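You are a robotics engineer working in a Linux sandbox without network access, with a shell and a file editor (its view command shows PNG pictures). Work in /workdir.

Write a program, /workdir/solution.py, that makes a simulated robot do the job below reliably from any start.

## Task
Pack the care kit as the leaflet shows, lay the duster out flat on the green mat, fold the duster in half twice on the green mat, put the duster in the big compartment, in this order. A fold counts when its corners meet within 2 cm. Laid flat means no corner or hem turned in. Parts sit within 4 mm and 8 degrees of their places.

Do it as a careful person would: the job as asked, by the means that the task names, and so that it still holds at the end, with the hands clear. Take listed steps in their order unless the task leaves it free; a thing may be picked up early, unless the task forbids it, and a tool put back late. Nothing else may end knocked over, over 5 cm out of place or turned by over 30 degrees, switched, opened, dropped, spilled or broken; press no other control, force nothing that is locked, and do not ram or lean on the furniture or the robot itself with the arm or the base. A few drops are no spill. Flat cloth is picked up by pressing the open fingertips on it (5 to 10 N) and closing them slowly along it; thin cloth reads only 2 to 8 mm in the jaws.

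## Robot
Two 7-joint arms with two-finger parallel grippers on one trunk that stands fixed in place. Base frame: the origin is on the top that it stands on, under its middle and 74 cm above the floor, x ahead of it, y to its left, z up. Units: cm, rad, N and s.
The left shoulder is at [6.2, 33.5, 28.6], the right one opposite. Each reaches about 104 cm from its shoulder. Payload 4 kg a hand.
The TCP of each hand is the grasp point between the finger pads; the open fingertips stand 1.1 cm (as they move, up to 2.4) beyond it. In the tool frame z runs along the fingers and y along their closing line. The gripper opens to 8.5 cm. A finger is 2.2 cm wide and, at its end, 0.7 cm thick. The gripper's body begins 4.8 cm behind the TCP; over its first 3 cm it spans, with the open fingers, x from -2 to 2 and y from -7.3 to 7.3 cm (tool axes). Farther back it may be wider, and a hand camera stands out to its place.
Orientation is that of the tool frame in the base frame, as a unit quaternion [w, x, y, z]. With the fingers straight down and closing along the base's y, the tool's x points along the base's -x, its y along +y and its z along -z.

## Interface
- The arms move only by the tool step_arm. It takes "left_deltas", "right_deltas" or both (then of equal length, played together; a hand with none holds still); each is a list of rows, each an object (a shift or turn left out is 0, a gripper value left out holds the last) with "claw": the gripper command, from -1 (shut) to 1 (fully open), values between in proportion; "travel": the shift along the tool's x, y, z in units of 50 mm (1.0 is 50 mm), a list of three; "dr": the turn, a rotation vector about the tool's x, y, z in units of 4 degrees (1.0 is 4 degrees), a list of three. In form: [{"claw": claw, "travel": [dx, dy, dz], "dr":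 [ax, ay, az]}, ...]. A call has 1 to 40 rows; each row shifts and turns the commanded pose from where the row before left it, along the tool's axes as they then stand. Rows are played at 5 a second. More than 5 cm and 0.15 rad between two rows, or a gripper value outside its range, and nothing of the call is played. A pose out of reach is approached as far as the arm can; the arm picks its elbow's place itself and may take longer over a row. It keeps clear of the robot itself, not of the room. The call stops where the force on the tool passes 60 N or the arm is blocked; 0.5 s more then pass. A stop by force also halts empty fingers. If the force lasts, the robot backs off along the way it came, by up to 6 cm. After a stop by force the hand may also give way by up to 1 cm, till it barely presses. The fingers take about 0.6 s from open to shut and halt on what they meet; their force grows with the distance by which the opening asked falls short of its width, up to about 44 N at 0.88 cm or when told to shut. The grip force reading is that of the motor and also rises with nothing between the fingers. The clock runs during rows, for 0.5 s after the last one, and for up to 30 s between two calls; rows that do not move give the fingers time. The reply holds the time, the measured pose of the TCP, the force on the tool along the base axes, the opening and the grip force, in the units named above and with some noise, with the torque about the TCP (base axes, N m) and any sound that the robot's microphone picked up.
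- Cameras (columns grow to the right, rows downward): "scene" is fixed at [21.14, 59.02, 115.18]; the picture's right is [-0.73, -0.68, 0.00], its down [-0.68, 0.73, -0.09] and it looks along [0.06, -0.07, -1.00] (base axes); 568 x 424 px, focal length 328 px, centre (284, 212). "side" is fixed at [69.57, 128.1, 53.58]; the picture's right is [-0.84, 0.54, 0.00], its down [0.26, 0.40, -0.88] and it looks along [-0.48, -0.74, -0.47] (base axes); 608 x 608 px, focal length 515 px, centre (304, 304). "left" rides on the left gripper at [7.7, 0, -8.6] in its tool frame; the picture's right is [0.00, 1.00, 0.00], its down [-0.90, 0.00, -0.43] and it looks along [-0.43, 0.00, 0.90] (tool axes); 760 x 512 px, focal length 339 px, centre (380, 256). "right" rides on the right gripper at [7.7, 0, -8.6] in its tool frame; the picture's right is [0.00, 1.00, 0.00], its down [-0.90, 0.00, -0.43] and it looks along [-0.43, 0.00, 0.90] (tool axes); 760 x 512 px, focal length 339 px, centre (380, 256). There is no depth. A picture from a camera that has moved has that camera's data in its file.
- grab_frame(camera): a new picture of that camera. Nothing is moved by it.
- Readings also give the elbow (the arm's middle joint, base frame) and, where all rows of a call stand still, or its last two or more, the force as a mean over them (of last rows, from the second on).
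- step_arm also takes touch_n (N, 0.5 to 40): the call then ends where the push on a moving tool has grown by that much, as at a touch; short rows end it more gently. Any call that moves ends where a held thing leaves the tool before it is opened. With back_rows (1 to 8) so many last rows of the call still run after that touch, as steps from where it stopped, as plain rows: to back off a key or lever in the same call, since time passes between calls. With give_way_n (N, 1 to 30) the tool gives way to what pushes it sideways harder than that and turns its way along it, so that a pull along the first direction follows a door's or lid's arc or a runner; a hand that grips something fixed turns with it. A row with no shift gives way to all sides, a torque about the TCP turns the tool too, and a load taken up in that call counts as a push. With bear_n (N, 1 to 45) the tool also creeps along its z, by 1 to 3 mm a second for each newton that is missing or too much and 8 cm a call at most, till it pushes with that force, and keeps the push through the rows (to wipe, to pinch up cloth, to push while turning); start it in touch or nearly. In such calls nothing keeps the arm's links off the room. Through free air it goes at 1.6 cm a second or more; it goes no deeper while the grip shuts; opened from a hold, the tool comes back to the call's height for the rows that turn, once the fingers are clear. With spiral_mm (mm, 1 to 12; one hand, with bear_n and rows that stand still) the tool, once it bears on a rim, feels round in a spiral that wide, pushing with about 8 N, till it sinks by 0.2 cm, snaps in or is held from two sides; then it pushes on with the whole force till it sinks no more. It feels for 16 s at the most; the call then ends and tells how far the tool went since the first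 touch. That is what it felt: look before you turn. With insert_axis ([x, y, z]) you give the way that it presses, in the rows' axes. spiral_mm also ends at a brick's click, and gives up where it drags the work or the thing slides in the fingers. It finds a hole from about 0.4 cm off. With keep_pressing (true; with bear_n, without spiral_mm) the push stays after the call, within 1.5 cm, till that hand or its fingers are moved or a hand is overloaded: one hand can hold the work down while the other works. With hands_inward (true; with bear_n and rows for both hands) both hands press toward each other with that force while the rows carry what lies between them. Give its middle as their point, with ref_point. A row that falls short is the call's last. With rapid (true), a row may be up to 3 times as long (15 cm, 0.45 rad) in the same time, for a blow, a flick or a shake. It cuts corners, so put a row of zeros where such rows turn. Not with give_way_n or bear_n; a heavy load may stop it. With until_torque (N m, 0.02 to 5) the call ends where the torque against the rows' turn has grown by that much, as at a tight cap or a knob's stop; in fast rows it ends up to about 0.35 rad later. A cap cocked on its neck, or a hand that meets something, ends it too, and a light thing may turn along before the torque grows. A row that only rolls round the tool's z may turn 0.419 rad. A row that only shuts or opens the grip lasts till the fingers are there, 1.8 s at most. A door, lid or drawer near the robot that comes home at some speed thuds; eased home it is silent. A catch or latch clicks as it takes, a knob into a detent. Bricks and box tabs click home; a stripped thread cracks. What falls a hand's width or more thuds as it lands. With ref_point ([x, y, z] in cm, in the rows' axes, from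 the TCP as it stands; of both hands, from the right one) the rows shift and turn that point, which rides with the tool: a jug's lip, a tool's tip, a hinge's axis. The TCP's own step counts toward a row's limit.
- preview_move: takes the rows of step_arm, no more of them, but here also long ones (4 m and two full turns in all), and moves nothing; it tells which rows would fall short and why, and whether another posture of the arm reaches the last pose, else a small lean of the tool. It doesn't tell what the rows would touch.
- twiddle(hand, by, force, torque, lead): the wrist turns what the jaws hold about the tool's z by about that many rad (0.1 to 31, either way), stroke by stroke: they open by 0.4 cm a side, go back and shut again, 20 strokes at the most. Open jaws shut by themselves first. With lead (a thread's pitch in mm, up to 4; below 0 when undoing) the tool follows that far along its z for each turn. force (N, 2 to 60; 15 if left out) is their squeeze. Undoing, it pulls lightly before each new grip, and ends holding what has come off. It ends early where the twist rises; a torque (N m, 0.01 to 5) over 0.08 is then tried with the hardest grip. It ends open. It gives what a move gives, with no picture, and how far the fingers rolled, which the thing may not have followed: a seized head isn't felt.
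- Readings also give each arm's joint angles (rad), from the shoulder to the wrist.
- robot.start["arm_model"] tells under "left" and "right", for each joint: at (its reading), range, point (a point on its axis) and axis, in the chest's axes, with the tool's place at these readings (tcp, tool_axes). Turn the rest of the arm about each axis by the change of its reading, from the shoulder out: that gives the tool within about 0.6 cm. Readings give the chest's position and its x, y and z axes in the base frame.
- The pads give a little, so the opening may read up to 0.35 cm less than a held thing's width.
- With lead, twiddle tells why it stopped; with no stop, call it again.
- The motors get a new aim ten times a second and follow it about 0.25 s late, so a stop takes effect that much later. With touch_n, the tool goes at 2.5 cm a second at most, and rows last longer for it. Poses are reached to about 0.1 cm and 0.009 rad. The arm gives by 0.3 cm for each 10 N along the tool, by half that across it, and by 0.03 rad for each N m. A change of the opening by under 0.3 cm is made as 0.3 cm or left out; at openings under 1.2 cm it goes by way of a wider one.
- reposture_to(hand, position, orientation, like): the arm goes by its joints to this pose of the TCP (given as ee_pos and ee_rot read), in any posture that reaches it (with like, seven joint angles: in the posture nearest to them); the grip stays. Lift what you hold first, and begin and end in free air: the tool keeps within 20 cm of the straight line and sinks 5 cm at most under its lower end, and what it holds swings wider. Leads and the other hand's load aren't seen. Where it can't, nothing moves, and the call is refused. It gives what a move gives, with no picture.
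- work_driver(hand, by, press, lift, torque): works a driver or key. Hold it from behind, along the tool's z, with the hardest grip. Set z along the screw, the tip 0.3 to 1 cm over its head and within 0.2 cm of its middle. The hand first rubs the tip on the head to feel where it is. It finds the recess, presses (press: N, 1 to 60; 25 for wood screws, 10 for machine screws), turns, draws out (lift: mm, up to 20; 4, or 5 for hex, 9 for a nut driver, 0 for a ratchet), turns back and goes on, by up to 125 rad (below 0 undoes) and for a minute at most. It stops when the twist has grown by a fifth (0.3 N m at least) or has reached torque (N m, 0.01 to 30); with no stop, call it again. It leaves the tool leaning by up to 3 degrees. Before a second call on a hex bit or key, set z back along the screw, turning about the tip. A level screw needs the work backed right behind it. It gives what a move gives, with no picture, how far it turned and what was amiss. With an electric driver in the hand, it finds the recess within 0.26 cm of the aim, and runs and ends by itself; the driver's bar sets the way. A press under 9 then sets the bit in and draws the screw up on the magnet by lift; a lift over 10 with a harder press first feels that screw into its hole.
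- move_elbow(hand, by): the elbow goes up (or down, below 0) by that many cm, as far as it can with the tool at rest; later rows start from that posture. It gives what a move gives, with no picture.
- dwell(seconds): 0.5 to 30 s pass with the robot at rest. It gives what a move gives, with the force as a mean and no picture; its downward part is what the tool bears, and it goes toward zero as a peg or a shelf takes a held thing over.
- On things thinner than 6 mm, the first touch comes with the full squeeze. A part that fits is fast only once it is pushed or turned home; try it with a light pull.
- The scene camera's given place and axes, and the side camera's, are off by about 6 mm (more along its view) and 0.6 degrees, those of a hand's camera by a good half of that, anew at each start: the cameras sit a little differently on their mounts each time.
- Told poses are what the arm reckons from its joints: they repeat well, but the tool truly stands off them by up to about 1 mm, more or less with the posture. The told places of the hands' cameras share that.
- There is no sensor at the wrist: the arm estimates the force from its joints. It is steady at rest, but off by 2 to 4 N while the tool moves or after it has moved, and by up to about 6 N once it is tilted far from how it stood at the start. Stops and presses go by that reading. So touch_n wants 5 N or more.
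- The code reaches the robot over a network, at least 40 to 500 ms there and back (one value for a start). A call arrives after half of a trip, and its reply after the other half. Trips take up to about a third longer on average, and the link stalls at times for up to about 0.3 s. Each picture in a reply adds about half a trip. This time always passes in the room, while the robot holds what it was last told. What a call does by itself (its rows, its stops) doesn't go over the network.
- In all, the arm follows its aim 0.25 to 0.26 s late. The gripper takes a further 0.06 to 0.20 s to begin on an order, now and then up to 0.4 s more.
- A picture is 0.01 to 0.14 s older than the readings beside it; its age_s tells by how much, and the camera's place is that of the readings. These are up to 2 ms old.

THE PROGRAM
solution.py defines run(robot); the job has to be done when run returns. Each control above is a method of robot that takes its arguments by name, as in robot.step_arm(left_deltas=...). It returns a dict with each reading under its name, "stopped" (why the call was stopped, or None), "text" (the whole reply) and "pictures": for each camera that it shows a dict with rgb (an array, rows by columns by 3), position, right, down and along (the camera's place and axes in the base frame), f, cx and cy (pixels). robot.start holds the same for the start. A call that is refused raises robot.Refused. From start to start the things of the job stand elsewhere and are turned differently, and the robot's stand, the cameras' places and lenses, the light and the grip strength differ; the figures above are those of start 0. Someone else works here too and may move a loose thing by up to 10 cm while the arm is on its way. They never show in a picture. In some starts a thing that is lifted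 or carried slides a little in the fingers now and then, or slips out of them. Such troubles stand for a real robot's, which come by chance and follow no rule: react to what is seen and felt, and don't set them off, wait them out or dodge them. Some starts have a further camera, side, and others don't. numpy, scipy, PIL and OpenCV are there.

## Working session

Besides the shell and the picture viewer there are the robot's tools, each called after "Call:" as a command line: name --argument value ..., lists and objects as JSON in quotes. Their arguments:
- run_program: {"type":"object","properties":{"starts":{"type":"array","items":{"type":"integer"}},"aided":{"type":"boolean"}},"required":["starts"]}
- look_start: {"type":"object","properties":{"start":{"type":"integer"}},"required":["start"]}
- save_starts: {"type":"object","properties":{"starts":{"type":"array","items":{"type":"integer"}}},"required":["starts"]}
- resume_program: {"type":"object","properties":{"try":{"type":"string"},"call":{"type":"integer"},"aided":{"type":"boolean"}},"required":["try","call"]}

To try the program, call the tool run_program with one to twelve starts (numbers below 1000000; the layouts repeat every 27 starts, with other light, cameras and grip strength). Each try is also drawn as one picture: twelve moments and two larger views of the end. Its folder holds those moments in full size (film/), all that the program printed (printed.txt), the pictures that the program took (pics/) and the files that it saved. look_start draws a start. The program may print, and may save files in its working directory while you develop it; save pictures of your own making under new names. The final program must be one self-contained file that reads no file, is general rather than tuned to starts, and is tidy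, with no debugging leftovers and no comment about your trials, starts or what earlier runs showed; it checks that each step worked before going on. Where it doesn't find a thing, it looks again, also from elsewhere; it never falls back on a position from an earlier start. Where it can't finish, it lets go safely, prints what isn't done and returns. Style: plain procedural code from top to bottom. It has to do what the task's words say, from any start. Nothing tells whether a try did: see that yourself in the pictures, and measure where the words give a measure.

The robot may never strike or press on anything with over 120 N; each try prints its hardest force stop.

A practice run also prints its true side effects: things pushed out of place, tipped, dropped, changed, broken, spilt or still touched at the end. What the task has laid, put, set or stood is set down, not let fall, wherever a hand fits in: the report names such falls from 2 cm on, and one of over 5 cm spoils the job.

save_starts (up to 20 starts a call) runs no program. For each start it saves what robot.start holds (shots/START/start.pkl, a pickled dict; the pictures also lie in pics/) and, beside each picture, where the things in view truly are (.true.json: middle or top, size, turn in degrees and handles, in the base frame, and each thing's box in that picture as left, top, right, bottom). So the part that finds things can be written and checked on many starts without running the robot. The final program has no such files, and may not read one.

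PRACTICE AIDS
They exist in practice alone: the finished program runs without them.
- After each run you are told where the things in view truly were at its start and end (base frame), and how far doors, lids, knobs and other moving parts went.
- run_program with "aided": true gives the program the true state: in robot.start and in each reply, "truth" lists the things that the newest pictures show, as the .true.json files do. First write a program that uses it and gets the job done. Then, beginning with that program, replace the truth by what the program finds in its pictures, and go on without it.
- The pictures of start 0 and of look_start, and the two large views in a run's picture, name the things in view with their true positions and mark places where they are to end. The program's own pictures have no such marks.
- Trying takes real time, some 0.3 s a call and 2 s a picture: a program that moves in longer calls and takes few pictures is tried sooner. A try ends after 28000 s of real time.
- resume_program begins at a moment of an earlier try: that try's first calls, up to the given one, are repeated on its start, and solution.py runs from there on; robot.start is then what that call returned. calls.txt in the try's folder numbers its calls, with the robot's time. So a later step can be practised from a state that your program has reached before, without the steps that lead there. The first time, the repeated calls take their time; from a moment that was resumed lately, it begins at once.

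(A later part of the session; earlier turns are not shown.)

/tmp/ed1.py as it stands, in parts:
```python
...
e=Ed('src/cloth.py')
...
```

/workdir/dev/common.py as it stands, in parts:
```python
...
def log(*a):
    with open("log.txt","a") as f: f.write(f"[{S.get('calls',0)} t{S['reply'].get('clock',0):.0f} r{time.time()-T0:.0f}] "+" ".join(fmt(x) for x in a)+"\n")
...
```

Call:
run_program --starts '[136,147,142,143,144,155]' --aided true

```text
start 136: the program ran to its end; ended at 1334 s after 590 calls; force stops 0; side effects: none; picture: runs/069_start136/film.png
truly, at the start (base frame, cm): string wax stick middle [11.3, 97.1, 3.2], turned -39.0 degrees; cleaner bottle middle [-5.5, 83.9, 4.3], turned -74.0 degrees; lemon oil bottle middle [32.3, 96.5, 3.8], turned -24.0 degrees; pick tin middle [5.5, 87.5, 1.5], turned -25.0 degrees; steel slide middle [12.1, 92.8, 2.8], turned -87.0 degrees; fret eraser middle [20.6, 97.4, 1.4], turned 137.0 degrees; string winder middle [20.3, 88.8, 1.1], turned -173.0 degrees; duster middle [20.9, 14.8, 2.3], its own corners [[12.5, 11.1, 0.6], [16.4, 16.3, 0.1], [24.0, 23.3, 0.1], [21.7, 5.9, 0.1]], 21% lying open; green mat top [17.7, 43.0, 0.2], turned 90.0 degrees; big compartment top [25.2, 72.5, 0.6], turned 90.0 degrees; folded teal t-shirt middle [20.0, -12.5, 3.1], turned 91.0 degrees; folded teal t-shirt middle [19.7, -12.9, 1.0], turned 89.0 degrees
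truly, at the end (base frame, cm): string wax stick middle [5.6, 73.8, 3.8], turned -39.0 degrees; cleaner bottle middle [5.5, 65.3, 4.9], turned -28.0 degrees; lemon oil bottle middle [5.5, 69.8, 4.4], turned -24.0 degrees; pick tin middle [5.8, 78.9, 2.1], turned -26.0 degrees; steel slide middle [11.4, 65.4, 3.4], turned -90.0 degrees; fret eraser middle [11.6, 70.3, 2.0], turned 87.0 degrees; string winder middle [12.1, 77.7, 1.7], turned 89.0 degrees; duster middle [20.1, 39.2, 1.3], its own corners [[27.3, 54.0, 0.3], [23.5, 32.7, 1.4], [12.7, 26.1, 0.5], [26.8, 33.6, 1.0]], 29% lying open; green mat top [17.7, 43.0, 0.2], turned 90.0 degrees; big compartment top [25.1, 72.2, 0.6], turned 89.0 degrees; care case middle [18.6, 72.3, 1.3], turned 89.0 degrees; leaflet middle [-12.1, 58.0, 13.3], turned 88.0 degrees
Stopped, as dev limit. Not done: laying out, folding and putting away the duster; the last check of the kit.

start 147: the program ran to its end; ended at 1380 s after 559 calls; force stops 0; side effects: none; picture: runs/069_start147/film.png
truly, at the start (base frame, cm): string wax stick middle [9.5, 90.9, 3.2], turned -26.0 degrees; cleaner bottle middle [-8.9, 90.9, 4.3], turned 50.0 degrees; lemon oil bottle middle [19.1, 99.0, 3.8], turned -78.0 degrees; pick tin middle [24.3, 92.1, 1.5], turned -73.0 degrees; steel slide middle [17.8, 94.3, 2.8], turned -72.0 degrees; fret eraser middle [8.9, 99.3, 1.4], turned 165.0 degrees; string winder middle [33.8, 95.7, 1.1], turned 155.0 degrees; duster middle [21.8, 16.0, 2.3], its own corners [[13.5, 12.9, 0.6], [17.7, 19.4, 0.1], [24.8, 24.9, 0.1], [20.7, 6.1, 0.1]], 21% lying open; green mat top [17.7, 48.0, 0.2], turned 90.0 degrees; big compartment top [25.2, 77.5, 0.6], turned 90.0 degrees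; folded teal t-shirt middle [20.0, -7.5, 3.1], turned 91.0 degrees; folded teal t-shirt middle [19.7, -7.9, 1.0], turned 89.0 degrees
truly, at the end (base frame, cm): string wax stick middle [5.7, 78.9, 3.8], turned -25.0 degrees; cleaner bottle middle [5.7, 70.4, 4.9], turned 103.0 degrees; lemon oil bottle middle [5.7, 74.8, 4.4], turned -77.0 degrees; pick tin middle [5.8, 84.0, 2.1], turned -84.0 degrees; steel slide middle [11.8, 70.4, 3.4], turned -55.0 degrees; fret eraser middle [11.9, 75.4, 2.0], turned 90.0 degrees; string winder middle [12.2, 82.9, 1.7], turned 91.0 degrees; duster middle [25.2, 42.8, 0.4], its own corners [[38.8, 27.0, 0.9], [13.4, 32.6, 2.6], [12.7, 58.6, 1.6], [40.9, 55.8, 0.3]], 98% lying open; green mat top [17.7, 48.0, 0.2], turned 90.0 degrees; big compartment top [25.3, 77.6, 0.6], turned 90.0 degrees; folded teal t-shirt middle [20.0, -7.5, 3.1], turned 91.0 degrees; folded teal t-shirt middle [19.7, -7.9, 1.0], turned 89.0 degrees
Stopped, as dev limit. Not done: laying out, folding and putting away the duster; the last check of the kit.

start 142: the program ran to its end; ended at 349 s after 206 calls; force stops 2, the hardest at 68 N; side effects: none; picture: runs/069_start142/film.png
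truly, at the start (base frame, cm): string wax stick middle [19.3, 90.3, 3.2], turned -130.0 degrees; cleaner bottle middle [3.8, 83.5, 4.3], turned 11.0 degrees; lemon oil bottle middle [13.9, 89.2, 3.8], turned 61.0 degrees; pick tin middle [18.0, 82.9, 1.5], turned -179.0 degrees; steel slide middle [43.8, 76.6, 2.8], turned -18.0 degrees; fret eraser middle [24.4, 81.5, 1.4], turned 139.0 degrees; string winder middle [38.0, 88.0, 1.1], turned 66.0 degrees; duster middle [26.1, 9.9, 2.3], its own corners [[17.6, 5.2, 0.8], [20.7, 10.3, 0.1], [28.3, 19.4, 0.1], [27.3, 2.5, 0.1]], 20% lying open; green mat top [22.7, 38.0, 0.2], turned 90.0 degrees; big compartment top [30.2, 67.5, 0.6], turned 90.0 degrees; leaflet middle [-10.9, 62.1, 13.3], turned 88.0 degrees; care case middle [23.7, 67.5, 1.3], turned 90.0 degrees; folded teal t-shirt middle [25.0, -17.5, 3.1], turned 91.0 degrees; folded teal t-shirt middle [24.7, -17.9, 1.0], turned 89.0 degrees
truly, at the end (base frame, cm): string wax stick middle [19.3, 90.3, 3.2], turned -130.0 degrees; cleaner bottle middle [3.8, 83.5, 4.3], turned 11.0 degrees; lemon oil bottle middle [30.8, 40.7, 4.0], turned 143.0 degrees; pick tin middle [18.0, 82.9, 1.5], turned -179.0 degrees; steel slide middle [43.8, 76.6, 2.8], turned -18.0 degrees; fret eraser middle [16.6, 65.2, 2.0], turned 90.0 degrees; string winder middle [17.2, 72.6, 1.7], turned 91.0 degrees; duster middle [26.1, 9.9, 2.3], its own corners [[17.6, 5.2, 0.8], [20.7, 10.3, 0.1], [28.3, 19.4, 0.1], [27.3, 2.5, 0.1]], 20% lying open; green mat top [22.7, 38.0, 0.2], turned 90.0 degrees; big compartment top [30.2, 67.5, 0.6], turned 90.0 degrees; folded teal t-shirt middle [25.0, -17.5, 3.1], turned 91.0 degrees; folded teal t-shirt middle [24.7, -17.9, 1.0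], turned 89.0 degrees; care case middle [23.7, 67.5, 1.3], turned 90.0 degrees; leaflet middle [-15.4, 60.7, 13.3], turned 90.0 degrees
Stopped, as the steel slide is not in its pocket. Not done: packing the kit; laying out, folding and putting away the duster; the last check of the kit.

start 143: the program ran to its end; ended at 1318 s after 551 calls; force stops 0; side effects: none; picture: runs/069_start143/film.png
truly, at the start (base frame, cm): string wax stick middle [33.6, 86.8, 3.2], turned 63.0 degrees; cleaner bottle middle [13.5, 88.6, 4.3], turned -116.0 degrees; lemon oil bottle middle [17.9, 94.6, 3.8], turned 54.0 degrees; pick tin middle [0.4, 86.2, 1.5], turned -55.0 degrees; steel slide middle [25.0, 93.0, 2.8], turned -115.0 degrees; fret eraser middle [24.7, 86.3, 1.4], turned 92.0 degrees; string winder middle [37.9, 93.8, 1.1], turned -173.0 degrees; duster middle [27.8, 12.0, 2.7], its own corners [[23.2, 5.8, 0.4], [25.0, 12.7, 0.1], [28.4, 20.7, 0.1], [28.4, 4.9, 0.1]], 18% lying open; green mat top [22.7, 43.0, 0.2], turned 90.0 degrees; big compartment top [30.2, 72.5, 0.6], turned 90.0 degrees; leaflet middle [-11.5, 56.0, 13.3], turned 89.0 degrees; folded teal t-shirt middle [25.0, -12.5, 3.1], turned 91.0 degrees; care case middle [23.7, 72.5, 1.3], turned 90.0 degrees; folded teal t-shirt middle [24.7, -12.9, 1.0], turned 89.0 degrees
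truly, at the end (base frame, cm): string wax stick middle [10.5, 73.8, 3.8], turned 64.0 degrees; cleaner bottle middle [10.4, 65.3, 4.9], turned -116.0 degrees; lemon oil bottle middle [10.5, 69.7, 4.4], turned 55.0 degrees; pick tin middle [10.7, 78.8, 2.1], turned -11.0 degrees; steel slide middle [16.4, 65.2, 3.4], turned -114.0 degrees; fret eraser middle [16.5, 70.3, 2.0], turned 89.0 degrees; string winder middle [17.0, 77.6, 1.7], turned 88.0 degrees; duster middle [23.5, 37.6, 0.9], its own corners [[35.5, 50.0, 0.3], [31.7, 36.9, 0.3], [11.0, 24.2, 1.8], [19.2, 27.4, 0.8]], 34% lying open; green mat top [22.7, 43.0, 0.2], turned 90.0 degrees; big compartment top [30.0, 72.2, 0.6], turned 89.0 degrees; care case middle [23.5, 72.4, 1.3], turned 89.0 degrees; leaflet middle [-11.5, 56.0, 13.3], turned 89.0 degrees
Stopped, as dev limit. Not done: laying out, folding and putting away the duster; the last check of the kit.

start 144: the program ran to its end; ended at 1345 s after 535 calls; force stops 0; side effects: none; picture: runs/069_start144/film.png
truly, at the start (base frame, cm): string wax stick middle [14.2, 96.0, 3.2], turned -104.0 degrees; cleaner bottle middle [-13.5, 83.5, 4.3], turned 21.0 degrees; lemon oil bottle middle [2.8, 86.8, 3.8], turned -94.0 degrees; pick tin middle [12.9, 86.9, 1.5], turned 168.0 degrees; steel slide middle [6.6, 92.3, 2.8], turned 64.0 degrees; fret eraser middle [19.2, 88.5, 1.4], turned -17.0 degrees; string winder middle [33.4, 91.6, 1.1], turned 22.0 degrees; duster middle [25.0, 10.6, 2.2], its own corners [[17.1, 7.3, 1.5], [20.8, 12.5, 0.1], [30.2, 19.3, 0.1], [22.0, 2.3, 0.1]], 20% lying open; green mat top [17.7, 43.0, 0.2], turned 90.0 degrees; big compartment top [25.2, 72.5, 0.6], turned 90.0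 degrees; folded teal t-shirt middle [20.0, -12.5, 3.1], turned 91.0 degrees; folded teal t-shirt middle [19.7, -12.9, 1.0], turned 89.0 degrees; care case middle [18.7, 72.5, 1.3], turned 90.0 degrees
truly, at the end (base frame, cm): string wax stick middle [5.7, 73.6, 3.8], turned -102.0 degrees; cleaner bottle middle [5.8, 65.1, 4.9], turned 75.0 degrees; lemon oil bottle middle [5.7, 69.5, 4.4], turned -69.0 degrees; pick tin middle [5.6, 78.8, 2.1], turned 173.0 degrees; steel slide middle [11.7, 65.3, 3.4], turned 65.0 degrees; fret eraser middle [11.7, 70.3, 2.0], turned -91.0 degrees; string winder middle [12.2, 77.6, 1.7], turned 91.0 degrees; duster middle [18.9, 31.1, 0.7], its own corners [[18.6, 43.3, 0.4], [29.2, 46.1, 0.9], [31.3, 16.9, 0.1], [18.4, 19.6, 0.3]], 64% lying open; green mat top [17.7, 43.0, 0.2], turned 90.0 degrees; big compartment top [25.2, 72.5, 0.6], turned 90.0 degrees; folded teal t-shirt middle [20.0, -12.5, 3.1], turned 91.0 degrees; folded teal t-shirt middle [19.7, -12.9, 1.0], turned 89.0 degrees; leaflet middle [-12.2, 51.9, 13.3], turned 83.0 degrees; care case middle [18.7, 72.5, 1.3], turned 90.0 degrees
Stopped, as dev limit. Not done: laying out, folding and putting away the duster; the last check of the kit.

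start 155: the program ran to its end; ended at 522 s after 259 calls; force stops 0; side effects: none; picture: runs/069_start155/film.png
truly, at the start (base frame, cm): string wax stick middle [32.7, 92.8, 3.2], turned 84.0 degrees; cleaner bottle middle [26.5, 93.3, 4.3], turned 133.0 degrees; lemon oil bottle middle [30.0, 86.9, 3.8], turned 14.0 degrees; pick tin middle [13.1, 87.3, 1.5], turned 64.0 degrees; steel slide middle [21.0, 88.4, 2.8], turned 125.0 degrees; fret eraser middle [6.4, 95.3, 1.4], turned -173.0 degrees; string winder middle [40.0, 93.8, 1.1], turned 168.0 degrees; duster middle [31.3, 12.3, 1.9], its own corners [[21.9, 7.3, 0.7], [23.8, 16.0, 0.1], [33.8, 20.4, 0.1], [34.9, 3.4, 0.5]], 24% lying open; green mat top [22.7, 43.0, 0.2], turned 90.0 degrees; big compartment top [30.2, 72.5, 0.6], turned 90.0 degrees; leaflet middle [-7.7, 72.2, 13.3], turned 88.0 degrees; folded teal t-shirt middle [25.0, -12.5, 3.1], turned 91.0 degrees; care case middle [23.7, 72.5, 1.3], turned 90.0 degrees; folded teal t-shirt middle [24.7, -12.9, 1.0], turned 89.0 degrees
truly, at the end (base frame, cm): string wax stick middle [10.7, 73.7, 3.8], turned 84.0 degrees; cleaner bottle middle [10.8, 65.2, 4.9], turned 135.0 degrees; lemon oil bottle middle [10.8, 69.6, 4.4], turned 16.0 degrees; pick tin middle [10.7, 78.8, 2.1], turned 65.0 degrees; steel slide middle [16.7, 65.3, 3.4], turned 126.0 degrees; fret eraser middle [16.7, 70.3, 2.0], turned -90.0 degrees; string winder middle [17.1, 77.7, 1.7], turned 92.0 degrees; duster middle [30.1, 72.4, 1.0], its own corners [[23.1, 65.1, 0.9], [23.0, 65.1, 0.7], [23.3, 65.8, 1.8], [23.8, 65.0, 1.5]], 27% lying open; green mat top [22.7, 43.0, 0.2], turned 90.0 degrees; big compartment top [30.2, 72.5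, 0.6], turned 90.0 degrees; folded teal t-shirt middle [25.0, -12.5, 3.1], turned 91.0 degrees; folded teal t-shirt middle [24.7, -12.9, 1.0], turned 89.0 degrees; care case middle [23.7, 72.5, 1.3], turned 90.0 degrees; leaflet middle [-7.7, 72.2, 13.3], turned 88.0 degrees
Done: the kit is packed, and the duster lies folded twice in the big compartment.
```

```bash
cd /workdir; python3 dev/sum.py 069 136 147 143 144 155 | cut -c1-250
```

```text
== 069_start136  -> 0.21
1 left [0.18@7.4] trail -> 0.37
2 right [0.18@12.4 0.48@4.8] span22.8>24.3 -> 0.69
 -> 0.70
3 hem4 slid rim 23.41 52.94 [0.18@2.1 0.15@2.1] span26.0>26.4 -> 1.00 z0.1,0.8,0.4,1.2 | a0.97 1.00 s0.2,-0.8,-0.6,-0.2 b0.6,0.5,0.8,0.2
5 fold1 [0.22@12.7 0.22@13.0] -> 0.46 z-4.0,-3.7,0.3,0.7 d1.0,26.9,25.9,25.9,24.9,1.1
6 fold2 rim 28.06 42.61 [0.37@1.2 0.37@11.1] -> 0.25 z2.2,2.2,0.3,0.7 d1.4,1.3,0.2,2.6,1.6,1.3 | a0.96 0.99 s-0.5,0.2,-0.5,-0.1 b0.5,0.4,0.5,0.5
7 put [0.78@12.0 2.15@63.7] -> 0.26 z2.6,2.7,0.7,1.1 d2.9,1.3,0.4,4.2,3.2,1.0 | a0.88 1.03 s-1.0,-0.2,-1.4,-1.8 b0.2,0.8,0.4,0.4
8 left [0.30@4.8 2.15@84.8] trail -> 0.38
9 right [0.30@3.3 0.18@4.5] span19.5>21.8 -> 0.44
10 left [0.18@5.2 0.18@3.6] span17.8>20.7 -> 0.66
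 -> 0.66
11 hem12 slid rim 14.88 42.89 [0.22@2.2 0.15@3.0] span24.4>24.7 -> 1.00 z0.3,1.3,0.0,0.7 | a0.97 1.00 s-0.2,-0.5,-0.3,-0.7 b0.3,0.4,0.5,1.7
13 hem14 slid rim 23.45 52.62 [0.22@2.4 0.11@1.4] -> 0.79
15 hem16 slid rim 22.51 51.76 [0.30@2.2 0.18@2.1] span25.7>25.6 -> 1.00 z0.7,0.1,1.6,0.3 | a0.98 0.99 s0.1,-0.5,-0.2,-0.2 b0.8,0.2,0.9,0.9
17 fold1 [0.22@10.4 0.22@13.1] -> 0.43 z-3.0,0.4,0.3,-3.9 d25.9,27.5,2.7,2.5,23.3,24.9
18 left [0.18@7.2] trail -> 0.35
19 right [0.18@4.0 0.18@4.1] span25.8>27.9 -> 0.56
20 left [0.18@4.9 0.18@4.3] span22.5>24.4 -> 0.72
 -> 0.74
21 hem22 slid rim 17.41 46.36 [0.15@2.2 0.22@1.3] span25.4>25.9 -> 0.98 z1.2,0.3,1.1,-0.2 | a0.97 0.99 s-0.3,-0.4,0.0,-0.7 b1.3,0.7,0.6,0.0
23 fold1 [0.22@12.9 0.22@11.4] -> 0.46 z0.3,-3.1,-3.7,0.9 d25.9,27.4,0.6,2.5,25.4,26.9
24 left [0.18@9.5] trail -> 0.36
25 right [0.18@10.1 0.18@3.7] span19.7>22.3 -> 0.40
26 left [0.18@4.9 0.18@5.2] span18.9>22.1 -> 0.36
27 right [0.18@4.8 0.18@4.6] span14.7>20.0 -> 0.57
28 none trail -> 0.30
29 left [0.18@5.1 0.18@3.2] span26.4>30.5 -> 0.31
30 end
== 069_start143  -> 0.18
1 left [0.17@6.4] trail -> 0.37
2 right [0.17@9.5 0.19@4.2] span22.2>24.7 -> 0.44
3 left [0.24@4.9 0.19@6.2] span15.4>16.9 -> 0.57
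4 right [0.24@5.0 0.24@4.7] span18.9>19.9 -> 0.62
5 none SHORT -> 0.18
6 left [0.29@4.7] trail -> 0.24
7 right [0.29@4.7 0.19@3.8] span12.1>17.6 -> 0.29
8 left [0.41@4.5 0.19@5.1] span14.5>19.2 -> 0.44
9 right [0.24@5.0 0.19@6.0] span16.6>20.4 -> 0.58
 -> 0.59
10 hem11 slid rim 15.15 44.06 [1.13@2.5 0.19@1.9] span25.3>25.9 -> 0.99 z0.3,1.4,0.9,0.3 | a0.98 1.00 s-0.1,-0.3,0.2,-0.8 b0.2,0.4,0.5,1.5
12 hem13 slid rim 23.43 52.65 [1.08@2.4 0.19@1.9] span25.6>26.2 -> 1.00 z1.4,0.3,0.3,0.7 | a0.99 1.00 s-0.1,-0.5,0.0,-0.3 b0.1,0.2,0.4,0.5
14 fold1 [0.24@12.5 0.24@13.2] -> 0.50 z0.3,0.3,-1.1,-1.1 d0.5,29.6,29.3,29.1,28.8,0.3
15 fold2 rim 27.93 42.30 [0.36@2.2 0.29@12.2] -> 0.25 z0.3,0.3,1.0,1.2 d0.4,0.9,0.6,1.2,0.8,0.4 | a0.95 1.00 s-0.2,0.2,-0.9,-0.6 b0.1,0.3,0.2,0.4
16 put [1.13@13.7 2.16@64.2] -> 0.27 z0.7,0.7,1.4,1.7 d0.3,0.7,1.3,0.9,1.2,1.8 | a0.93 1.08 s0.4,1.3,-0.1,-4.2 b1.0,0.2,1.9,0.2
17 left [0.19@11.5 2.16@85.5] trail -> 0.33
18 right [0.19@7.8 0.12@5.0] -> 0.34
19 right [0.19@7.8 0.31@2.9] span22.9>25.4 -> 0.64
 -> 0.66
20 hem21 slid rim 23.40 52.60 [0.19@2.5 0.19@2.2] span25.6>25.6 -> 0.99 z0.3,1.1,0.3,0.7 | a0.98 1.00 s-0.2,-0.8,-0.1,-0.1 b0.4,0.3,0.6,0.4
22 fold1 [0.24@13.2 0.29@11.3] -> 0.50 z0.6,-2.6,-0.1,0.7 d26.9,28.7,0.3,3.4,27.1,29.0
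23 fold2 rim 28.36 43.05 [0.19@2.1 0.29@9.9] -> 0.26 z0.4,1.4,1.1,0.4 d14.6,1.5,0.5,15.6,14.9,1.0 | a1.00 0.99 s-0.2,0.0,0.0,0.3 b0.5,0.5,0.6,0.4
24 put [0.43@4.3 2.21@52.8] -> 0.26 z0.9,2.1,1.2,1.0 d15.2,1.0,0.4,15.6,15.4,0.6 | a0.96 0.99 s1.5,-0.6,-1.4,0.1 b0.9,1.1,0.1,0.5
25 left [0.19@1.5 2.21@85.8] trail -> 0.26
26 right [0.19@2.1 0.41@3.5] span17.7>20.7 -> 0.42
27 left [0.24@5.3 0.36@3.5] span23.4>24.6 -> 0.39
28 end
== 069_start144  -> 0.20
1 left [0.32@5.1] trail -> 0.36
2 right [0.32@5.3 0.23@5.3] span25.9>27.8 -> 0.38
3 left [0.23@5.5 0.23@3.7] span17.5>19.0 -> 0.52
4 right [0.23@4.2 0.23@5.1] span19.0>20.3 -> 0.60
5 none SHORT -> 0.19
6 left [0.21@5.5] trail -> 0.39
7 right [0.21@4.5 0.21@5.1] span23.1>26.3 -> 0.44
8 left [0.21@5.2 0.21@4.7] span18.7>19.1 -> 0.49
9 right [0.21@5.3 0.23@4.8] span18.5>20.9 -> 0.63
10 none trail -> 0.31
11 left [0.27@6.1 0.23@2.1] span26.5>30.1 -> 0.46
12 right SHORT [0.27@5.8 0.00@5.9] -> 0.46
13 right [0.27@5.7 0.23@4.9] span22.5>25.1 -> 0.58
14 left [0.23@5.0 0.23@4.8] span18.1>20.5 -> 0.53
15 none trail -> 0.29
16 right [0.23@4.8 0.32@4.1] span24.4>28.3 -> 0.33
17 left [0.23@5.3 0.36@4.0] span15.5>16.1 -> 0.48
18 right [0.23@4.9 0.23@4.9] span15.7>19.0 -> 0.58
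19 none trail -> 0.30
 -> 0.31
20 left [0.23@3.2] trail -> 0.30
21 right [0.23@5.4 0.27@5.3] span22.9>27.1 -> 0.41
22 left [0.17@3.5 0.27@5.0] span17.5>25.4 SHORT trail -> 0.36
23 left [0.21@5.6 0.23@3.1] span28.0>31.7 -> 0.62
24 right [0.21@7.3 0.23@4.3] span24.5>26.8 -> 0.63
25 left [0.00@7.7 0.23@2.8] -> 0.61
26 left [0.23@3.9 0.23@3.2] span18.1>21.4 -> 0.50
27 none trail -> 0.33
28 right [0.23@2.5 0.21@5.1] span28.4>31.8 -> 0.37
29 left [0.21@5.5 0.21@4.9] span19.4>20.5 -> 0.66
30 right [0.21@5.0 0.23@4.6] span19.4>20.8 -> 0.61
31 none trail -> 0.32
32 left [0.21@5.5 0.23@2.8] span27.7>30.9 -> 0.41
33 right [0.21@5.0 0.23@3.3] span19.1>20.0 -> 0.62
34 end
== 069_start147  -> 0.21
1 left [0.52@5.3] trail -> 0.17
2 none -> 0.19
3 left [0.55@2.1] trail -> 0.39
4 right [0.55@7.0 0.20@5.7] span17.4>20.2 -> 0.37
5 left [0.00@6.8 0.20@4.2] -> 0.37
6 left [0.32@5.5 0.20@4.1] span11.9>15.2 -> 0.35
7 right [0.32@5.2 0.35@4.9] span15.6>17.2 -> 0.21
8 none trail -> 0.34
9 left [0.20@3.3 0.32@4.8] span19.5>20.3 -> 0.56
10 right SHORT -> 0.56
11 right SHORT -> 0.56
12 right SHORT -> 0.56
13 right SHORT -> 0.57
14 left [0.29@3.6] trail -> 0.34
15 right [0.29@4.2 0.23@4.8] span25.8>28.3 -> 0.50
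16 left [0.23@5.0 0.23@5.0] span20.4>23.3 -> 0.37
17 right [0.23@4.6 0.20@3.8] span11.6>17.0 -> 0.64
18 none trail -> 0.35
19 left [0.23@5.0 0.20@4.0] span25.4>31.9 -> 0.39
20 right [0.23@4.6 0.17@4.2] span23.7>24.7 -> 0.69
 -> 0.69
21 hem22 slid rim 15.08 44.32 [0.20@1.7 0.23@1.5] span25.7>26.1 -> 0.99 z0.6,1.0,0.9,0.5 | a0.96 1.00 s-0.6,-0.8,-0.2,-0.5 b0.3,0.6,0.2,0.2
23 fold1 [0.23@13.0 0.23@12.8] -> 0.46 z0.8,-1.5,-3.0,0.4 d28.1,26.0,0.7,2.4,27.4,25.3
24 fold2 rim 33.10 47.47 [0.35@1.0 0.32@9.6] -> 0.24 z0.9,1.1,2.8,0.3 d0.4,3.0,0.5,3.0,0.1,2.9 | a0.93 1.00 s-0.5,0.4,-1.2,-0.7 b0.6,0.3,0.3,0.1
25 put [1.07@11.1 2.23@67.0] -> 0.26 z1.4,1.6,3.2,0.8 d0.3,4.0,0.2,3.7,0.1,3.9 | a0.87 1.05 s-1.9,-0.8,0.4,-2.2 b0.5,1.3,0.1,1.0
26 left [0.17@4.6 2.23@90.4] trail -> 0.37
27 right [0.12@3.9 0.23@5.3] trail -> 0.36
28 left [0.93@5.1 0.23@4.8] span26.7>30.5 -> 0.51
29 left [0.23@5.2 0.23@5.3] span15.8>17.9 -> 0.68
 -> 0.69
30 hem31 slid rim 14.48 43.72 [0.17@2.5 0.17@3.4] span25.7>27.1 -> 0.98 z0.9,2.6,1.6,0.3
32 end
== 069_start155  -> 0.24
1 left [0.41@5.6] trail -> 0.29
2 right [0.41@4.9 0.18@6.4] span14.9>21.7 -> 0.45
 -> 0.46
3 hem4 slid rim 14.98 44.17 [0.15@2.3 0.15@2.2] span25.6>25.7 -> 0.99 z0.4,0.5,0.5,0.2 | a0.96 1.00 s-0.4,-0.7,-0.4,-0.6 b0.1,0.9,0.4,0.1
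5 fold1 [0.22@13.2 0.22@13.1] -> 0.50 z0.4,0.3,-1.7,-0.9 d0.3,29.2,29.0,28.9,28.7,0.3
6 fold2 rim 27.70 42.07 [0.30@2.3 0.22@12.1] -> 0.26 z0.4,0.3,1.3,1.1 d0.5,0.8,0.8,1.3,1.2,0.4 | a0.97 1.00 s-0.4,0.2,-0.5,-0.1 b0.2,0.1,0.5,0.1
7 put [0.89@14.2 2.26@64.0] -> 0.27 z0.9,0.7,1.8,1.5 d0.1,0.7,0.7,0.8,0.8,0.9 | a0.95 0.99 s0.4,-0.7,-0.6,-0.5 b0.4,0.8,0.1,0.5
8 done
```

```bash
cd /workdir && grep -vE "\] move " runs/069_start142/log.txt | sed -E 's/ r[0-9]+\]/]/' | cut -c1-330 | head -130
```

```text
[7 t14] CASE [23.74 67.44] -0.07 [-0.14 -0.03 0.39] [0.06 0.31 -0.02] 0.99 0.98
[7 t14] found fret eraser 0.83 [[0.09 0.05 -0.00] 1.00 tilt 0/0]
[7 t14] found string winder 0.75 [[0.02 0.02 0.00] -0.40 tilt 0/0]
[7 t14] found pick tin 0.92 [[0.08 0.13 0.00]  tilt 0/0]
[7 t14] found cleaner bottle 0.74 [[0.03 0.09 -0.05]  tilt 0/0]
[7 t14] found lemon oil bottle 0.79 [[-0.00 0.02 -0.05]  tilt 0/0]
[7 t14] found string wax stick 0.74 [[0.03 0.05 0.00]  tilt 0/0]
[7 t14] found steel slide 0.88 [[0.21 0.01 -0.05]  tilt 0/0]
[9 t19] elbow left [[-1.46 0.63 -0.66 1.43 0.40 1.22 0.76] 16.10 [-1.08 0.54 0.00 1.44 0.00 1.16 1.08]] [-1.08 0.54 0.00 1.45 0.00 1.16 1.08] [0.51 -0.27 0.02] 
[13 t26] MAT [22.84 37.77] 45.27 [22.70 38.00 0.20]
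[13 t26] grasp fret eraser [0.51 [[0 0 1.40] 0 2.40 2.00] [24.49 81.55 3.77 -2.27 -0.00 -0.00] -3.14] 0.92
[15 t31] close look fret eraser 0.80 [[-0.04 0.13 -0.00] -0.00 tilt 0/0]
[15 t31] grasp fret eraser [0.31 [[0 0 1.40] 0 2.40 2.00] [24.36 81.63 3.77 -2.29 -0.00 -0.00] -3.14] 0.95
[18 t40] gripped fret eraser 2.32 27.10 [-1.20 -0.90 -0.70]
[21 t43] hover fret eraser 0.75 0.79 [[0.05 0.08 0.03] 0.20 tilt 0/0] [[0.02 0.36 0.03] 0.80 tilt 0/0] [[-0.09 0.31 -0.12] 0.90 tilt 1/0]
[21 t43] case 0.59 [-0.04 0.11]
[23 t47] down fret eraser [-0.05 -0.06 0.03] [-0.60 0.70 0.90]
[30 t55] case 0.73 [0.01 -0.06]
[30 t55] sits fret eraser 0.94 0.87 0.09 3.81 [[0.16 0.25 0.00] -0.10 tilt 0/0]
[30 t55] grasp string winder [0.04 [[1.89 -1.40 1.00] 0 1.90 2.00] [35.96 86.88 3.39 -2.00 -0.00 -0.00] -1.57] 5.99
[32 t57] close look string winder 0.78 [[-0.18 0.04 0.00] -0.50 tilt 0/0]
[32 t57] grasp string winder [0.04 [[1.89 -1.40 1.00] 0 1.90 2.00] [35.76 86.91 3.39 -2.00 -0.00 -0.00] -1.57] 5.91
[35 t65] gripped string winder 1.92 27.50 [-1.60 -0.70 1.70]
[36 t67] SHORT {left: [[15.76 70.94 7.54 -1.57 0.00 0.00] [23.52 77.14 7.52 -1.73 0.00 0.00] [-1.02 0.67 0.26 1.74 -0.24 0.76 0.00]]} stopped in row 8 (left hand): the held thing left the tool; the commanded pose is now the measured one stopped in row 8 (left hand): the held thing left the tool; the commanded pose is now the mea
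[45 t80] cand string winder None 0.83 [[-0.00 0.10 0.00] -0.70 tilt 0/0]
[45 t80] cand string winder None 0.83 [[-0.00 0.10 0.00] -0.80 tilt 0/0]
[45 t80] cand string winder None 0.83 [[-0.00 0.10 0.00] -0.70 tilt 0/0]
[45 t80] cand string winder None 0.83 [[-0.00 0.10 0.00] -0.70 tilt 0/0]
[45 t80] cand string winder None 0.83 [[-0.00 0.10 0.00] -0.70 tilt 0/0]
[45 t80] cand string winder upright 0.78 [[-0.01 0.10 0.04] -0.70 tilt 0/0]
[45 t80] cand string winder upright 0.79 [[-0.01 0.11 0.04] -0.70 tilt 0/0]
[45 t80] cand string winder upright 0.79 [[-0.00 0.11 0.04] -0.70 tilt 0/0]
[45 t80] cand string winder upright 0.78 [[-0.00 0.11 0.04] -0.60 tilt 0/0]
[45 t80] cand string winder upright 0.76 [[0.06 0.12 -0.01] -2.60 tilt 3/0]
[45 t80] cand string winder on its side 0.50 [[-0.07 0.06 0.24] -18.40 tilt 63/0]
[45 t80] cand string winder on its side 0.42 [[-1.09 0.30 1.76] -5.30 tilt 84/0]
[45 t80] cand string winder on its side 0.41 [[-1.06 0.31 1.75] -5.70 tilt 84/0]
[45 t80] cand string winder on its side 0.45 [[-0.16 0.01 0.27] -25.20 tilt 71/0]
[45 t80] cand string winder on its side 0.17 [[-2.23 -1.67 0.16] 40.70 tilt 107/0]
[45 t80] cand string winder flipped 0.20 [[-2.18 -1.82 0.10] 23.50 tilt 160/0]
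[45 t80] cand string winder flipped 0.15 [[-0.23 0.12 0.18] 29.30 tilt 137/0]
[45 t80] cand string winder flipped 0.15 [[-2.32 -2.21 -0.04] 32.80 tilt 156/0]
[45 t80] cand string winder flipped 0.19 [[-2.49 -1.23 -0.19] -5.60 tilt 171/0]
[45 t80] cand string winder flipped 0.18 [[-2.30 -1.86 -0.14] 22.40 tilt 160/0]
[45 t80] found string winder 0.83 [[-0.00 0.10 0.00] -0.70 tilt 0/0]
[45 t80] found pick tin 0.92 [[0.07 0.09 -0.00]  tilt 0/0]
[45 t80] found cleaner bottle 0.74 [[0.08 0.03 -0.05]  tilt 0/0]
[45 t80] found lemon oil bottle 0.88 [[0.02 0.01 -0.05]  tilt 0/0]
[45 t80] found string wax stick 0.79 [[0.04 0.03 -0.00]  tilt 0/0]
[45 t80] found steel slide 0.70 [[-0.01 0.09 -0.05]  tilt 0/0]
[45 t80] grasp string winder [0.72 [[1.89 -1.40 1.00] 0 1.90 2.00] [27.59 80.00 3.39 -1.81 -0.00 -0.00] -1.57] 0.86
[47 t86] close look string winder 0.75 [[-0.11 0.16 0.00] -1.00 tilt 0/0]
[47 t86] grasp string winder [0.61 [[1.89 -1.40 1.00] 0 1.90 2.00] [27.47 80.06 3.39 -1.81 -0.00 -0.00] -1.57] 0.88
[50 t93] gripped string winder 1.12 0.10 [-2.60 -0.20 -0.20]
[59 t106] cand string winder None 0.83 [[-0.04 0.04 0.00] -0.30 tilt 0/0]
[59 t106] cand string winder None 0.83 [[-0.04 0.04 0.00] -0.30 tilt 0/0]
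[59 t106] cand string winder None 0.83 [[-0.04 0.04 0.00] -0.30 tilt 0/0]
[59 t106] cand string winder None 0.83 [[-0.04 0.04 0.00] -0.30 tilt 0/0]
[59 t106] cand string winder None 0.83 [[-0.04 0.04 0.00] -0.30 tilt 0/0]
[59 t106] cand string winder upright 0.78 [[-0.04 0.04 0.01] -0.20 tilt 1/0]
[59 t106] cand string winder upright 0.78 [[-0.04 0.04 0.02] -0.20 tilt 1/0]
[59 t106] cand string winder upright 0.77 [[-0.04 0.04 0.01] -0.50 tilt 1/0]
[59 t106] cand string winder upright 0.78 [[-0.05 0.05 0.04] 0.00 tilt 0/0]
[59 t106] cand string winder upright 0.78 [[-0.02 0.05 0.02] -1.60 tilt 2/0]
[59 t106] cand string winder on its side 0.44 [[-0.05 -0.02 0.03] -24.50 tilt 72/0]
[59 t106] cand string winder on its side 0.40 [[-0.12 -0.02 0.40] -21.40 tilt 66/0]
[59 t106] cand string winder on its side 0.44 [[-0.17 0.05 0.17] -19.30 tilt 67/0]
[59 t106] cand string winder on its side 0.40 [[-1.03 0.31 1.48] -3.30 tilt 80/0]
[59 t106] cand string winder on its side 0.15 [[-2.14 -1.44 0.12] 42.80 tilt 95/0]
[59 t106] cand string winder flipped 0.10 [[-2.42 -0.99 0.54] 0.20 tilt 136/0]
[59 t106] cand string winder flipped 0.15 [[-2.21 -2.32 0.50] 32.90 tilt 161/0]
[59 t106] cand string winder flipped 0.30 [[-1.34 -3.10 0.18] -16.40 tilt 170/0]
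[59 t106] cand string winder flipped 0.15 [[-0.12 0.08 0.14] 26.30 tilt 174/0]
[59 t106] cand string winder flipped 0.13 [[-2.12 -1.90 -0.04] 25.90 tilt 168/0]
[59 t106] found string winder 0.83 [[-0.04 0.04 0.00] -0.30 tilt 0/0]
[59 t106] found pick tin 0.92 [[0.07 0.10 -0.00]  tilt 0/0]
[59 t106] found cleaner bottle 0.77 [[0.11 0.07 -0.05]  tilt 0/0]
[59 t106] found lemon oil bottle 0.75 [[0.02 -0.00 -0.05]  tilt 0/0]
[59 t106] found string wax stick 0.92 [[0.06 0.02 -0.00]  tilt 0/0]
[59 t106] found steel slide 0.80 [[0.04 0.06 -0.05]  tilt 0/0]
[59 t106] grasp string winder [0.02 [[1.89 -1.40 1.00] 0 1.90 2.00] [37.24 82.56 3.39 -1.82 -0.00 -0.00] -1.57] 2.40
[61 t112] close look string winder 0.76 [[-0.15 0.06 0.00] -0.70 tilt 0/0]
[61 t112] grasp string winder [0.03 [[1.89 -1.40 1.00] 0 1.90 2.00] [37.12 82.59 3.39 -1.83 -0.00 -0.00] -1.57] 2.55
[64 t119] gripped string winder 1.92 19.80 [-0.20 0.10 -1.20]
[67 t123] hover string winder 0.52 0.54 [[-0.05 0.06 0.06] -0.10 tilt 0/0] [[-0.25 0.13 0.06] -0.90 tilt 0/0] [[-0.18 0.01 -0.13] -1.90 tilt 3/0]
[67 t123] case 0.74 [-0.17 -0.06]
[69 t126] down string winder [0.03 0.03 0.22] [-3.20 -1.00 5.70]
[76 t133] case 0.73 [0.09 0.00]
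[76 t133] sits string winder 0.53 0.68 0.56 12.32 [[-0.10 0.00 -0.70] -1.20 tilt 0/12]
[82 t143] cand string winder None 0.34 [[0.26 0.22 -1.30] 0.30 tilt 0/12]
[82 t143] cand string winder None 0.32 [[0.48 -0.29 -1.30] -11.70 tilt 0/12]
[82 t143] cand string winder None 0.36 [[-0.45 0.19 -1.30] 12.50 tilt 0/12]
[82 t143] cand string winder None 0.16 [[0.44 0.16 -1.30] -3.80 tilt 0/12]
[82 t143] cand string winder None 0.35 [[0.50 -0.39 -1.30] -10.10 tilt 0/12]
[82 t143] cand string winder upright 0.82 [[0.05 0.07 0.18] 0.80 tilt 14/12]
[82 t143] cand string winder upright 0.83 [[0.07 0.06 0.17] 0.20 tilt 14/12]
[82 t143] cand string winder upright 0.82 [[0.05 0.07 0.16] 1.00 tilt 14/12]
[82 t143] cand string winder upright 0.81 [[0.03 0.07 0.16] 1.10 tilt 13/12]
[82 t143] cand string winder upright 0.64 [[0.25 -0.03 0.02] -5.40 tilt 15/12]
[82 t143] cand string winder on its side 0.38 [[0.12 -0.02 0.28] -33.00 tilt 94/12]
[82 t143] cand string winder on its side 0.42 [[-0.01 0.02 0.43] -29.10 tilt 78/12]
[82 t143] cand string winder on its side 0.27 [[-0.33 0.35 1.56] -14.90 tilt 83/12]
[82 t143] cand string winder on its side 0.15 [[0.12 -0.51 1.24] -42.60 tilt 80/12]
[82 t143] cand string winder on its side 0.16 [[-13.73 10.80 -0.56] 26.30 tilt 96/12]
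[82 t143] cand string winder flipped 0.21 [[-1.75 -1.81 -0.68] -3.00 tilt 143/12]
[82 t143] cand string winder flipped 0.24 [[0.05 -0.01 0.24] 34.10 tilt 140/12]
[82 t143] cand string winder flipped 0.15 [[-1.81 -1.49 0.27] -10.30 tilt 171/12]
[82 t143] cand string winder flipped 0.22 [[-1.69 -1.78 -0.73] -3.70 tilt 142/12]
[82 t143] cand string winder flipped 0.23 [[-1.73 -1.90 -1.02] -0.30 tilt 141/12]
[82 t143] found string winder 0.83 [[0.07 0.06 0.17] 0.20 tilt 14/12]
[82 t143] found pick tin 0.92 [[0.03 0.11 -0.00]  tilt 0/0]
[82 t143] found cleaner bottle 0.67 [[0.03 0.06 -0.05]  tilt 0/0]
[82 t143] found lemon oil bottle 0.75 [[-0.00 0.02 -0.05]  tilt 0/0]
[82 t143] found string wax stick 0.68 [[-0.01 0.03 -0.00]  tilt 0/0]
[82 t143] found steel slide 0.47 [[-55.24 -9.28 -0.05]  tilt 0/0]
[82 t143] grasp string winder [0.00 [[1.89 -1.40 1.00] 0 1.90 2.00] [15.97 71.00 4.49 -1.58 -0.00 -0.00] -1.58] 1.97
[84 t149] close look string winder 0.74 [[-0.13 0.07 0.17] 0.80 tilt 14/12]
[84 t149] grasp string winder [0.00 [[1.89 -1.40 1.00] 0 1.90 2.00] [15.79 71.00 4.49 -1.57 0.00 -0.00] -1.58] 2.14
[87 t156] gripped string winder 2.03 23.40 [-1.00 -0.20 0.00]
[89 t158] hover string winder 0.44 0.51 [[-0.17 0.08 0.20] 1.10 tilt 0/6] [[-0.13 0.19 0.20] 0.00 tilt 0/6] [[-0.20 0.52 0.77] 1.80 tilt 6/6]
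[89 t158] case 0.71 [-0.08 0.01]
[91 t161] down string winder [0.04 0.02 0.05] [0.10 1.70 3.50]
[98 t168] case 0.71 [0.09 0.01]
[98 t168] sits string winder 0.55 0.71 0.17 1.90 [[-0.08 0.23 0.00] -1.30 tilt 0/0]
[99 t171] elbow left [[-0.76 0.65 0.53 1.62 -0.38 0.97 -0.16] 168.40 [-1.09 0.62 0.00 1.60 0.00 0.92 -0.49]] [-1.09 0.62 -0.00 1.60 0.00 0.92 -0.48] [0.66 -0.34 0.01] 
[99 t171] grasp steel slide [0.09 [[0 0 3.00] 0 2.40 2.70] [-11.44 67.32 5.37 -2.50 -0.00 -0.00] -1.57] 11.72
[100 t174] SHORT {left: [[-11.44 67.32 12.80 -2.50 0.00 0.00] [-10.88 68.10 13.67 -2.53 -0.01 0.03] [-2.23 0.42 -0.27 1.97 0.15 0.74 1.26]]} None 
[101 t174] close look steel slide 0.04 [[-55.24 -9.28 -0.05]  tilt 0/0]
[103 t176] SHORT {left: [[-10.86 67.98 17.67 -2.53 -0.01 0.03] [-11.43 67.22 16.84 -2.51 0.00 0.00] [-2.25 0.37 -0.27 1.92 0.12 0.87 1.28]]} None 
[110 t187] found pick tin 0.64 [[0.22 0.11 0.00]  tilt 0/0]
```

```bash
cd /workdir && cat > dev/folds.py <<'E'
"""folds.py RUN...: first folds in detail"""
import sys,glob,re,numpy as np
np.set_printoptions(suppress=True,linewidth=220,precision=1)
num=lambda s:[float(x) for x in re.findall(r'-?\d+\.\d+',s)]
for r in sys.argv[1:]:
  for d in sorted(glob.glob(f'/workdir/runs/{r}_*')):
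    L=open(d+'/log.txt').read().split('\n')
    for i,l in enumerate(L):
        if re.search('ROUND \d+ fold1',l):
            s0=[x for x in L[:i] if 'SEEN' in x][-1]; c=np.array(num(s0)[-12:]).reshape(4,3)
            o=np.argsort(np.arctan2(*(c[:,:2]-c[:,:2].mean(0)).T[::-1])); c=c[o]
            k=[j for j in range(i,len(L)) if 'pinched' in L[j]][0]
            P={h:np.array(num(L[k-1].split(h+':')[1])[:2]) for h in ('left','right')}
            s1=[x for x in L[i:] if 'SEEN' in x][0]; e=np.array(num(s1)[-12:]).reshape(4,3)[o]
            f=lambda p,a,b:np.linalg.norm(p-c[a,:2])-np.linalg.norm(p-c[b,:2])
            print(d.split('/')[-1],l.split('ROUND')[1],'call',l.split()[0],'flat',c[:,0],c[:,1],'z',c[:,2]); print('    near-far L %.1f R %.1f'%(f(P['left'],3,2),f(P['right'],0,1)),'pinch',L[k].split('pinched')[1],[x for x in L[k:] if 'HOLD' in x][0].split('lifted')[1]); print('    result L(near-far)',e[3]-e[2],'R',e[0]-e[1],'nearL',e[3],'nearR',e[0])
E
python3 dev/folds.py 063 064 065 069 2>/dev/null
```

```text
065_start108  16 fold1 call [187 flat [11.5 40.7 40.  10.9] [27.5 27.7 56.4 54.2] z [1.1 0.5 0.3 0.3]
    near-far L -0.0 R -0.3 pinch  {left: [0.24 6.70 0.23], right: [0.24 6.20 0.22]}  {left: [0.24 [13.14 13.36]], right: [0.24 [12.97 13.18]]}
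    result L(near-far) [-0.6  0.2 -0.2] R [-0.7 -0.2 -1.1] nearL [17.9 42.5  0.3] nearR [46.9 42.  -1.5]
065_start109  10 fold1 call [132 flat [11.4 40.6 40.  10.4] [25.5 26.6 55.8 54.7] z [0.3 0.1 0.1 0.3]
    near-far L -0.3 R -0.3 pinch  {left: [0.24 7.60 0.26], right: [0.24 6.30 0.22]}  {left: [0.24 [10.95 11.95]], right: [0.24 [12.96 13.21]]}
    result L(near-far) [ 1.1 -1.5 -0.9] R [ 0.3 -0.6 -0.2] nearL [13.7 42.5  0.3] nearR [42.2 42.6 -0.5]
065_start115  13 fold1 call [204 flat [11.  40.6 39.7 10.9] [21.2 20.6 49.1 49.4] z [0.3 0.3 0.3 0.6]
    near-far L -0.5 R 0.2 pinch  {left: [0.83 7.30 0.19], right: [0.64 7.80 0.23]}  {left: [0.24 [11.63 12.68]], right: [0.24 [12.25 13.29]]}
    result L(near-far) [-2.9 -4.2  0. ] R [-1.7 -1.9  0.9] nearL [17.3 33.4  0.3] nearR [46.3 34.  -0.6]
065_start121  24 fold1 call [300 flat [11.9 40.  40.7 11.3] [24.8 26.  54.3 53.9] z [0.3 1.8 1.  0.3]
    near-far L 0.6 R 0.6 pinch  {left: [0.25 7.30 0.22], right: [0.25 6.90 0.21]}  {left: [0.25 [13.01 13.34]], right: [0.25 [12.19 13.12]]}
    result L(near-far) [ 0.7  0.  -0.6] R [-0.3 -0.2 -3.6] nearL [19.2 42.3  0.9] nearR [47.1 41.7 -2.8]
065_start128  10 fold1 call [133 flat [11.4 40.7 40.6 11.1] [26.1 26.3 55.4 55.4] z [0.5 0.3 0.5 0.7]
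    near-far L 0.2 R -0.4 pinch  {left: [0.23 6.10 0.22], right: [0.23 6.00 0.19]}  {left: [0.23 [13.16 13.17]], right: [0.23 [13.03 13.10]]}
    result L(near-far) [-0.1  0.2 -0.3] R [-0.4 -0.1  0. ] nearL [18.5 42.5  0.3] nearR [46.  42.2 -2.5]
069_start136  5 fold1 call [202 flat [10.8 40.2 40.2 11.1] [26.1 25.1 53.6 55.3] z [0.8 0.1 1.2 0.4]
    near-far L 0.5 R -0.2 pinch  {left: [0.22 7.20 0.20], right: [0.22 6.70 0.21]}  {left: [0.22 [12.68 13.24]], right: [0.22 [13.01 13.19]]}
    result L(near-far) [-1.  -0.5 -0.4] R [-1.  -0.2  0.3] nearL [14.8 42.   0.3] nearR [40.7 42.2 -3.7]
069_start136  17 fold1 call [409 flat [11.1 40.5 38.7 11. ] [26.4 27.9 56.7 55.6] z [0.3 0.7 0.1 1.6]
    near-far L -1.3 R -0.5 pinch  {left: [0.22 6.00 0.24], right: [0.22 7.20 0.20]}  {left: [0.22 [10.43 11.56]], right: [0.22 [13.09 13.19]]}
    result L(near-far) [-1.8  1.8 -0.1] R [-2.5 -0.9 -0.9] nearL [15.7 39.9  0.3] nearR [40.6 41.  -3.9]
069_start136  23 fold1 call [497 flat [12.7 40.  40.9 11.9] [27.3 25.4 54.5 55.6] z [ 0.3  1.1 -0.2  1.2]
    near-far L 0.0 R -1.8 pinch  {left: [0.22 6.70 0.20], right: [0.22 6.30 0.21]}  {left: [0.22 [12.93 13.19]], right: [0.22 [11.38 12.72]]}
    result L(near-far) [-0.5 -0.3 -0.6] R [-1.6 -1.9  0.6] nearL [15.5 42.1  0.3] nearR [41.3 39.7 -3.1]
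069_start143  14 fold1 call [328 flat [10.9 40.4 39.5 10.6] [26.  26.8 56.2 55.3] z [0.7 0.3 0.3 1.4]
    near-far L -0.8 R -0.0 pinch  {left: [0.24 8.10 0.15], right: [0.24 6.80 0.21]}  {left: [0.24 [12.54 13.19]], right: [0.24 [13.15 13.22]]}
    result L(near-far) [-0.5 -0.2  0. ] R [-0.3  0.1  0. ] nearL [18.  41.9  0.3] nearR [47.3 42.3 -1.1]
069_start143  22 fold1 call [454 flat [12.1 41.5 40.3 10.6] [26.  26.7 55.5 55.2] z [1.1 0.3 0.7 0.3]
    near-far L 0.1 R -0.9 pinch  {left: [0.65 7.20 0.16], right: [0.77 6.80 0.42]}  {left: [0.24 [13.16 13.24]], right: [0.29 [11.26 13.66]]}
    result L(near-far) [ 0.3  0.1 -0.1] R [-1.9 -2.8 -2.5] nearL [18.7 42.5  0.6] nearR [45.5 40.7 -2.6]
069_start147  23 fold1 call [412 flat [12.8 41.7 41.  11.5] [28.8 30.4 59.3 58.1] z [0.9 1.  0.6 0.5]
    near-far L 0.2 R -0.5 pinch  {left: [0.23 6.80 0.21], right: [0.23 6.50 0.23]}  {left: [0.23 [13.02 13.23]], right: [0.23 [12.83 13.06]]}
    result L(near-far) [ 0.7  0.2 -0.4] R [-2.1 -1.2 -1.5] nearL [15.6 47.2  0.4] nearR [40.9 46.4 -3. ]
069_start155  5 fold1 call [202 flat [11.9 41.2 41.6 11.9] [25.7 26.5 55.1 55.1] z [0.5 0.2 0.4 0.5]
    near-far L 0.1 R 0.0 pinch  {left: [0.22 6.60 0.21], right: [0.22 6.20 0.22]}  {left: [0.22 [13.23 13.46]], right: [0.22 [13.11 13.14]]}
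    result L(near-far) [ 0.3  0.1 -0.1] R [ 0.2  0.2 -0.8] nearL [18.1 42.3  0.3] nearR [47.  42.2 -1.7]
```

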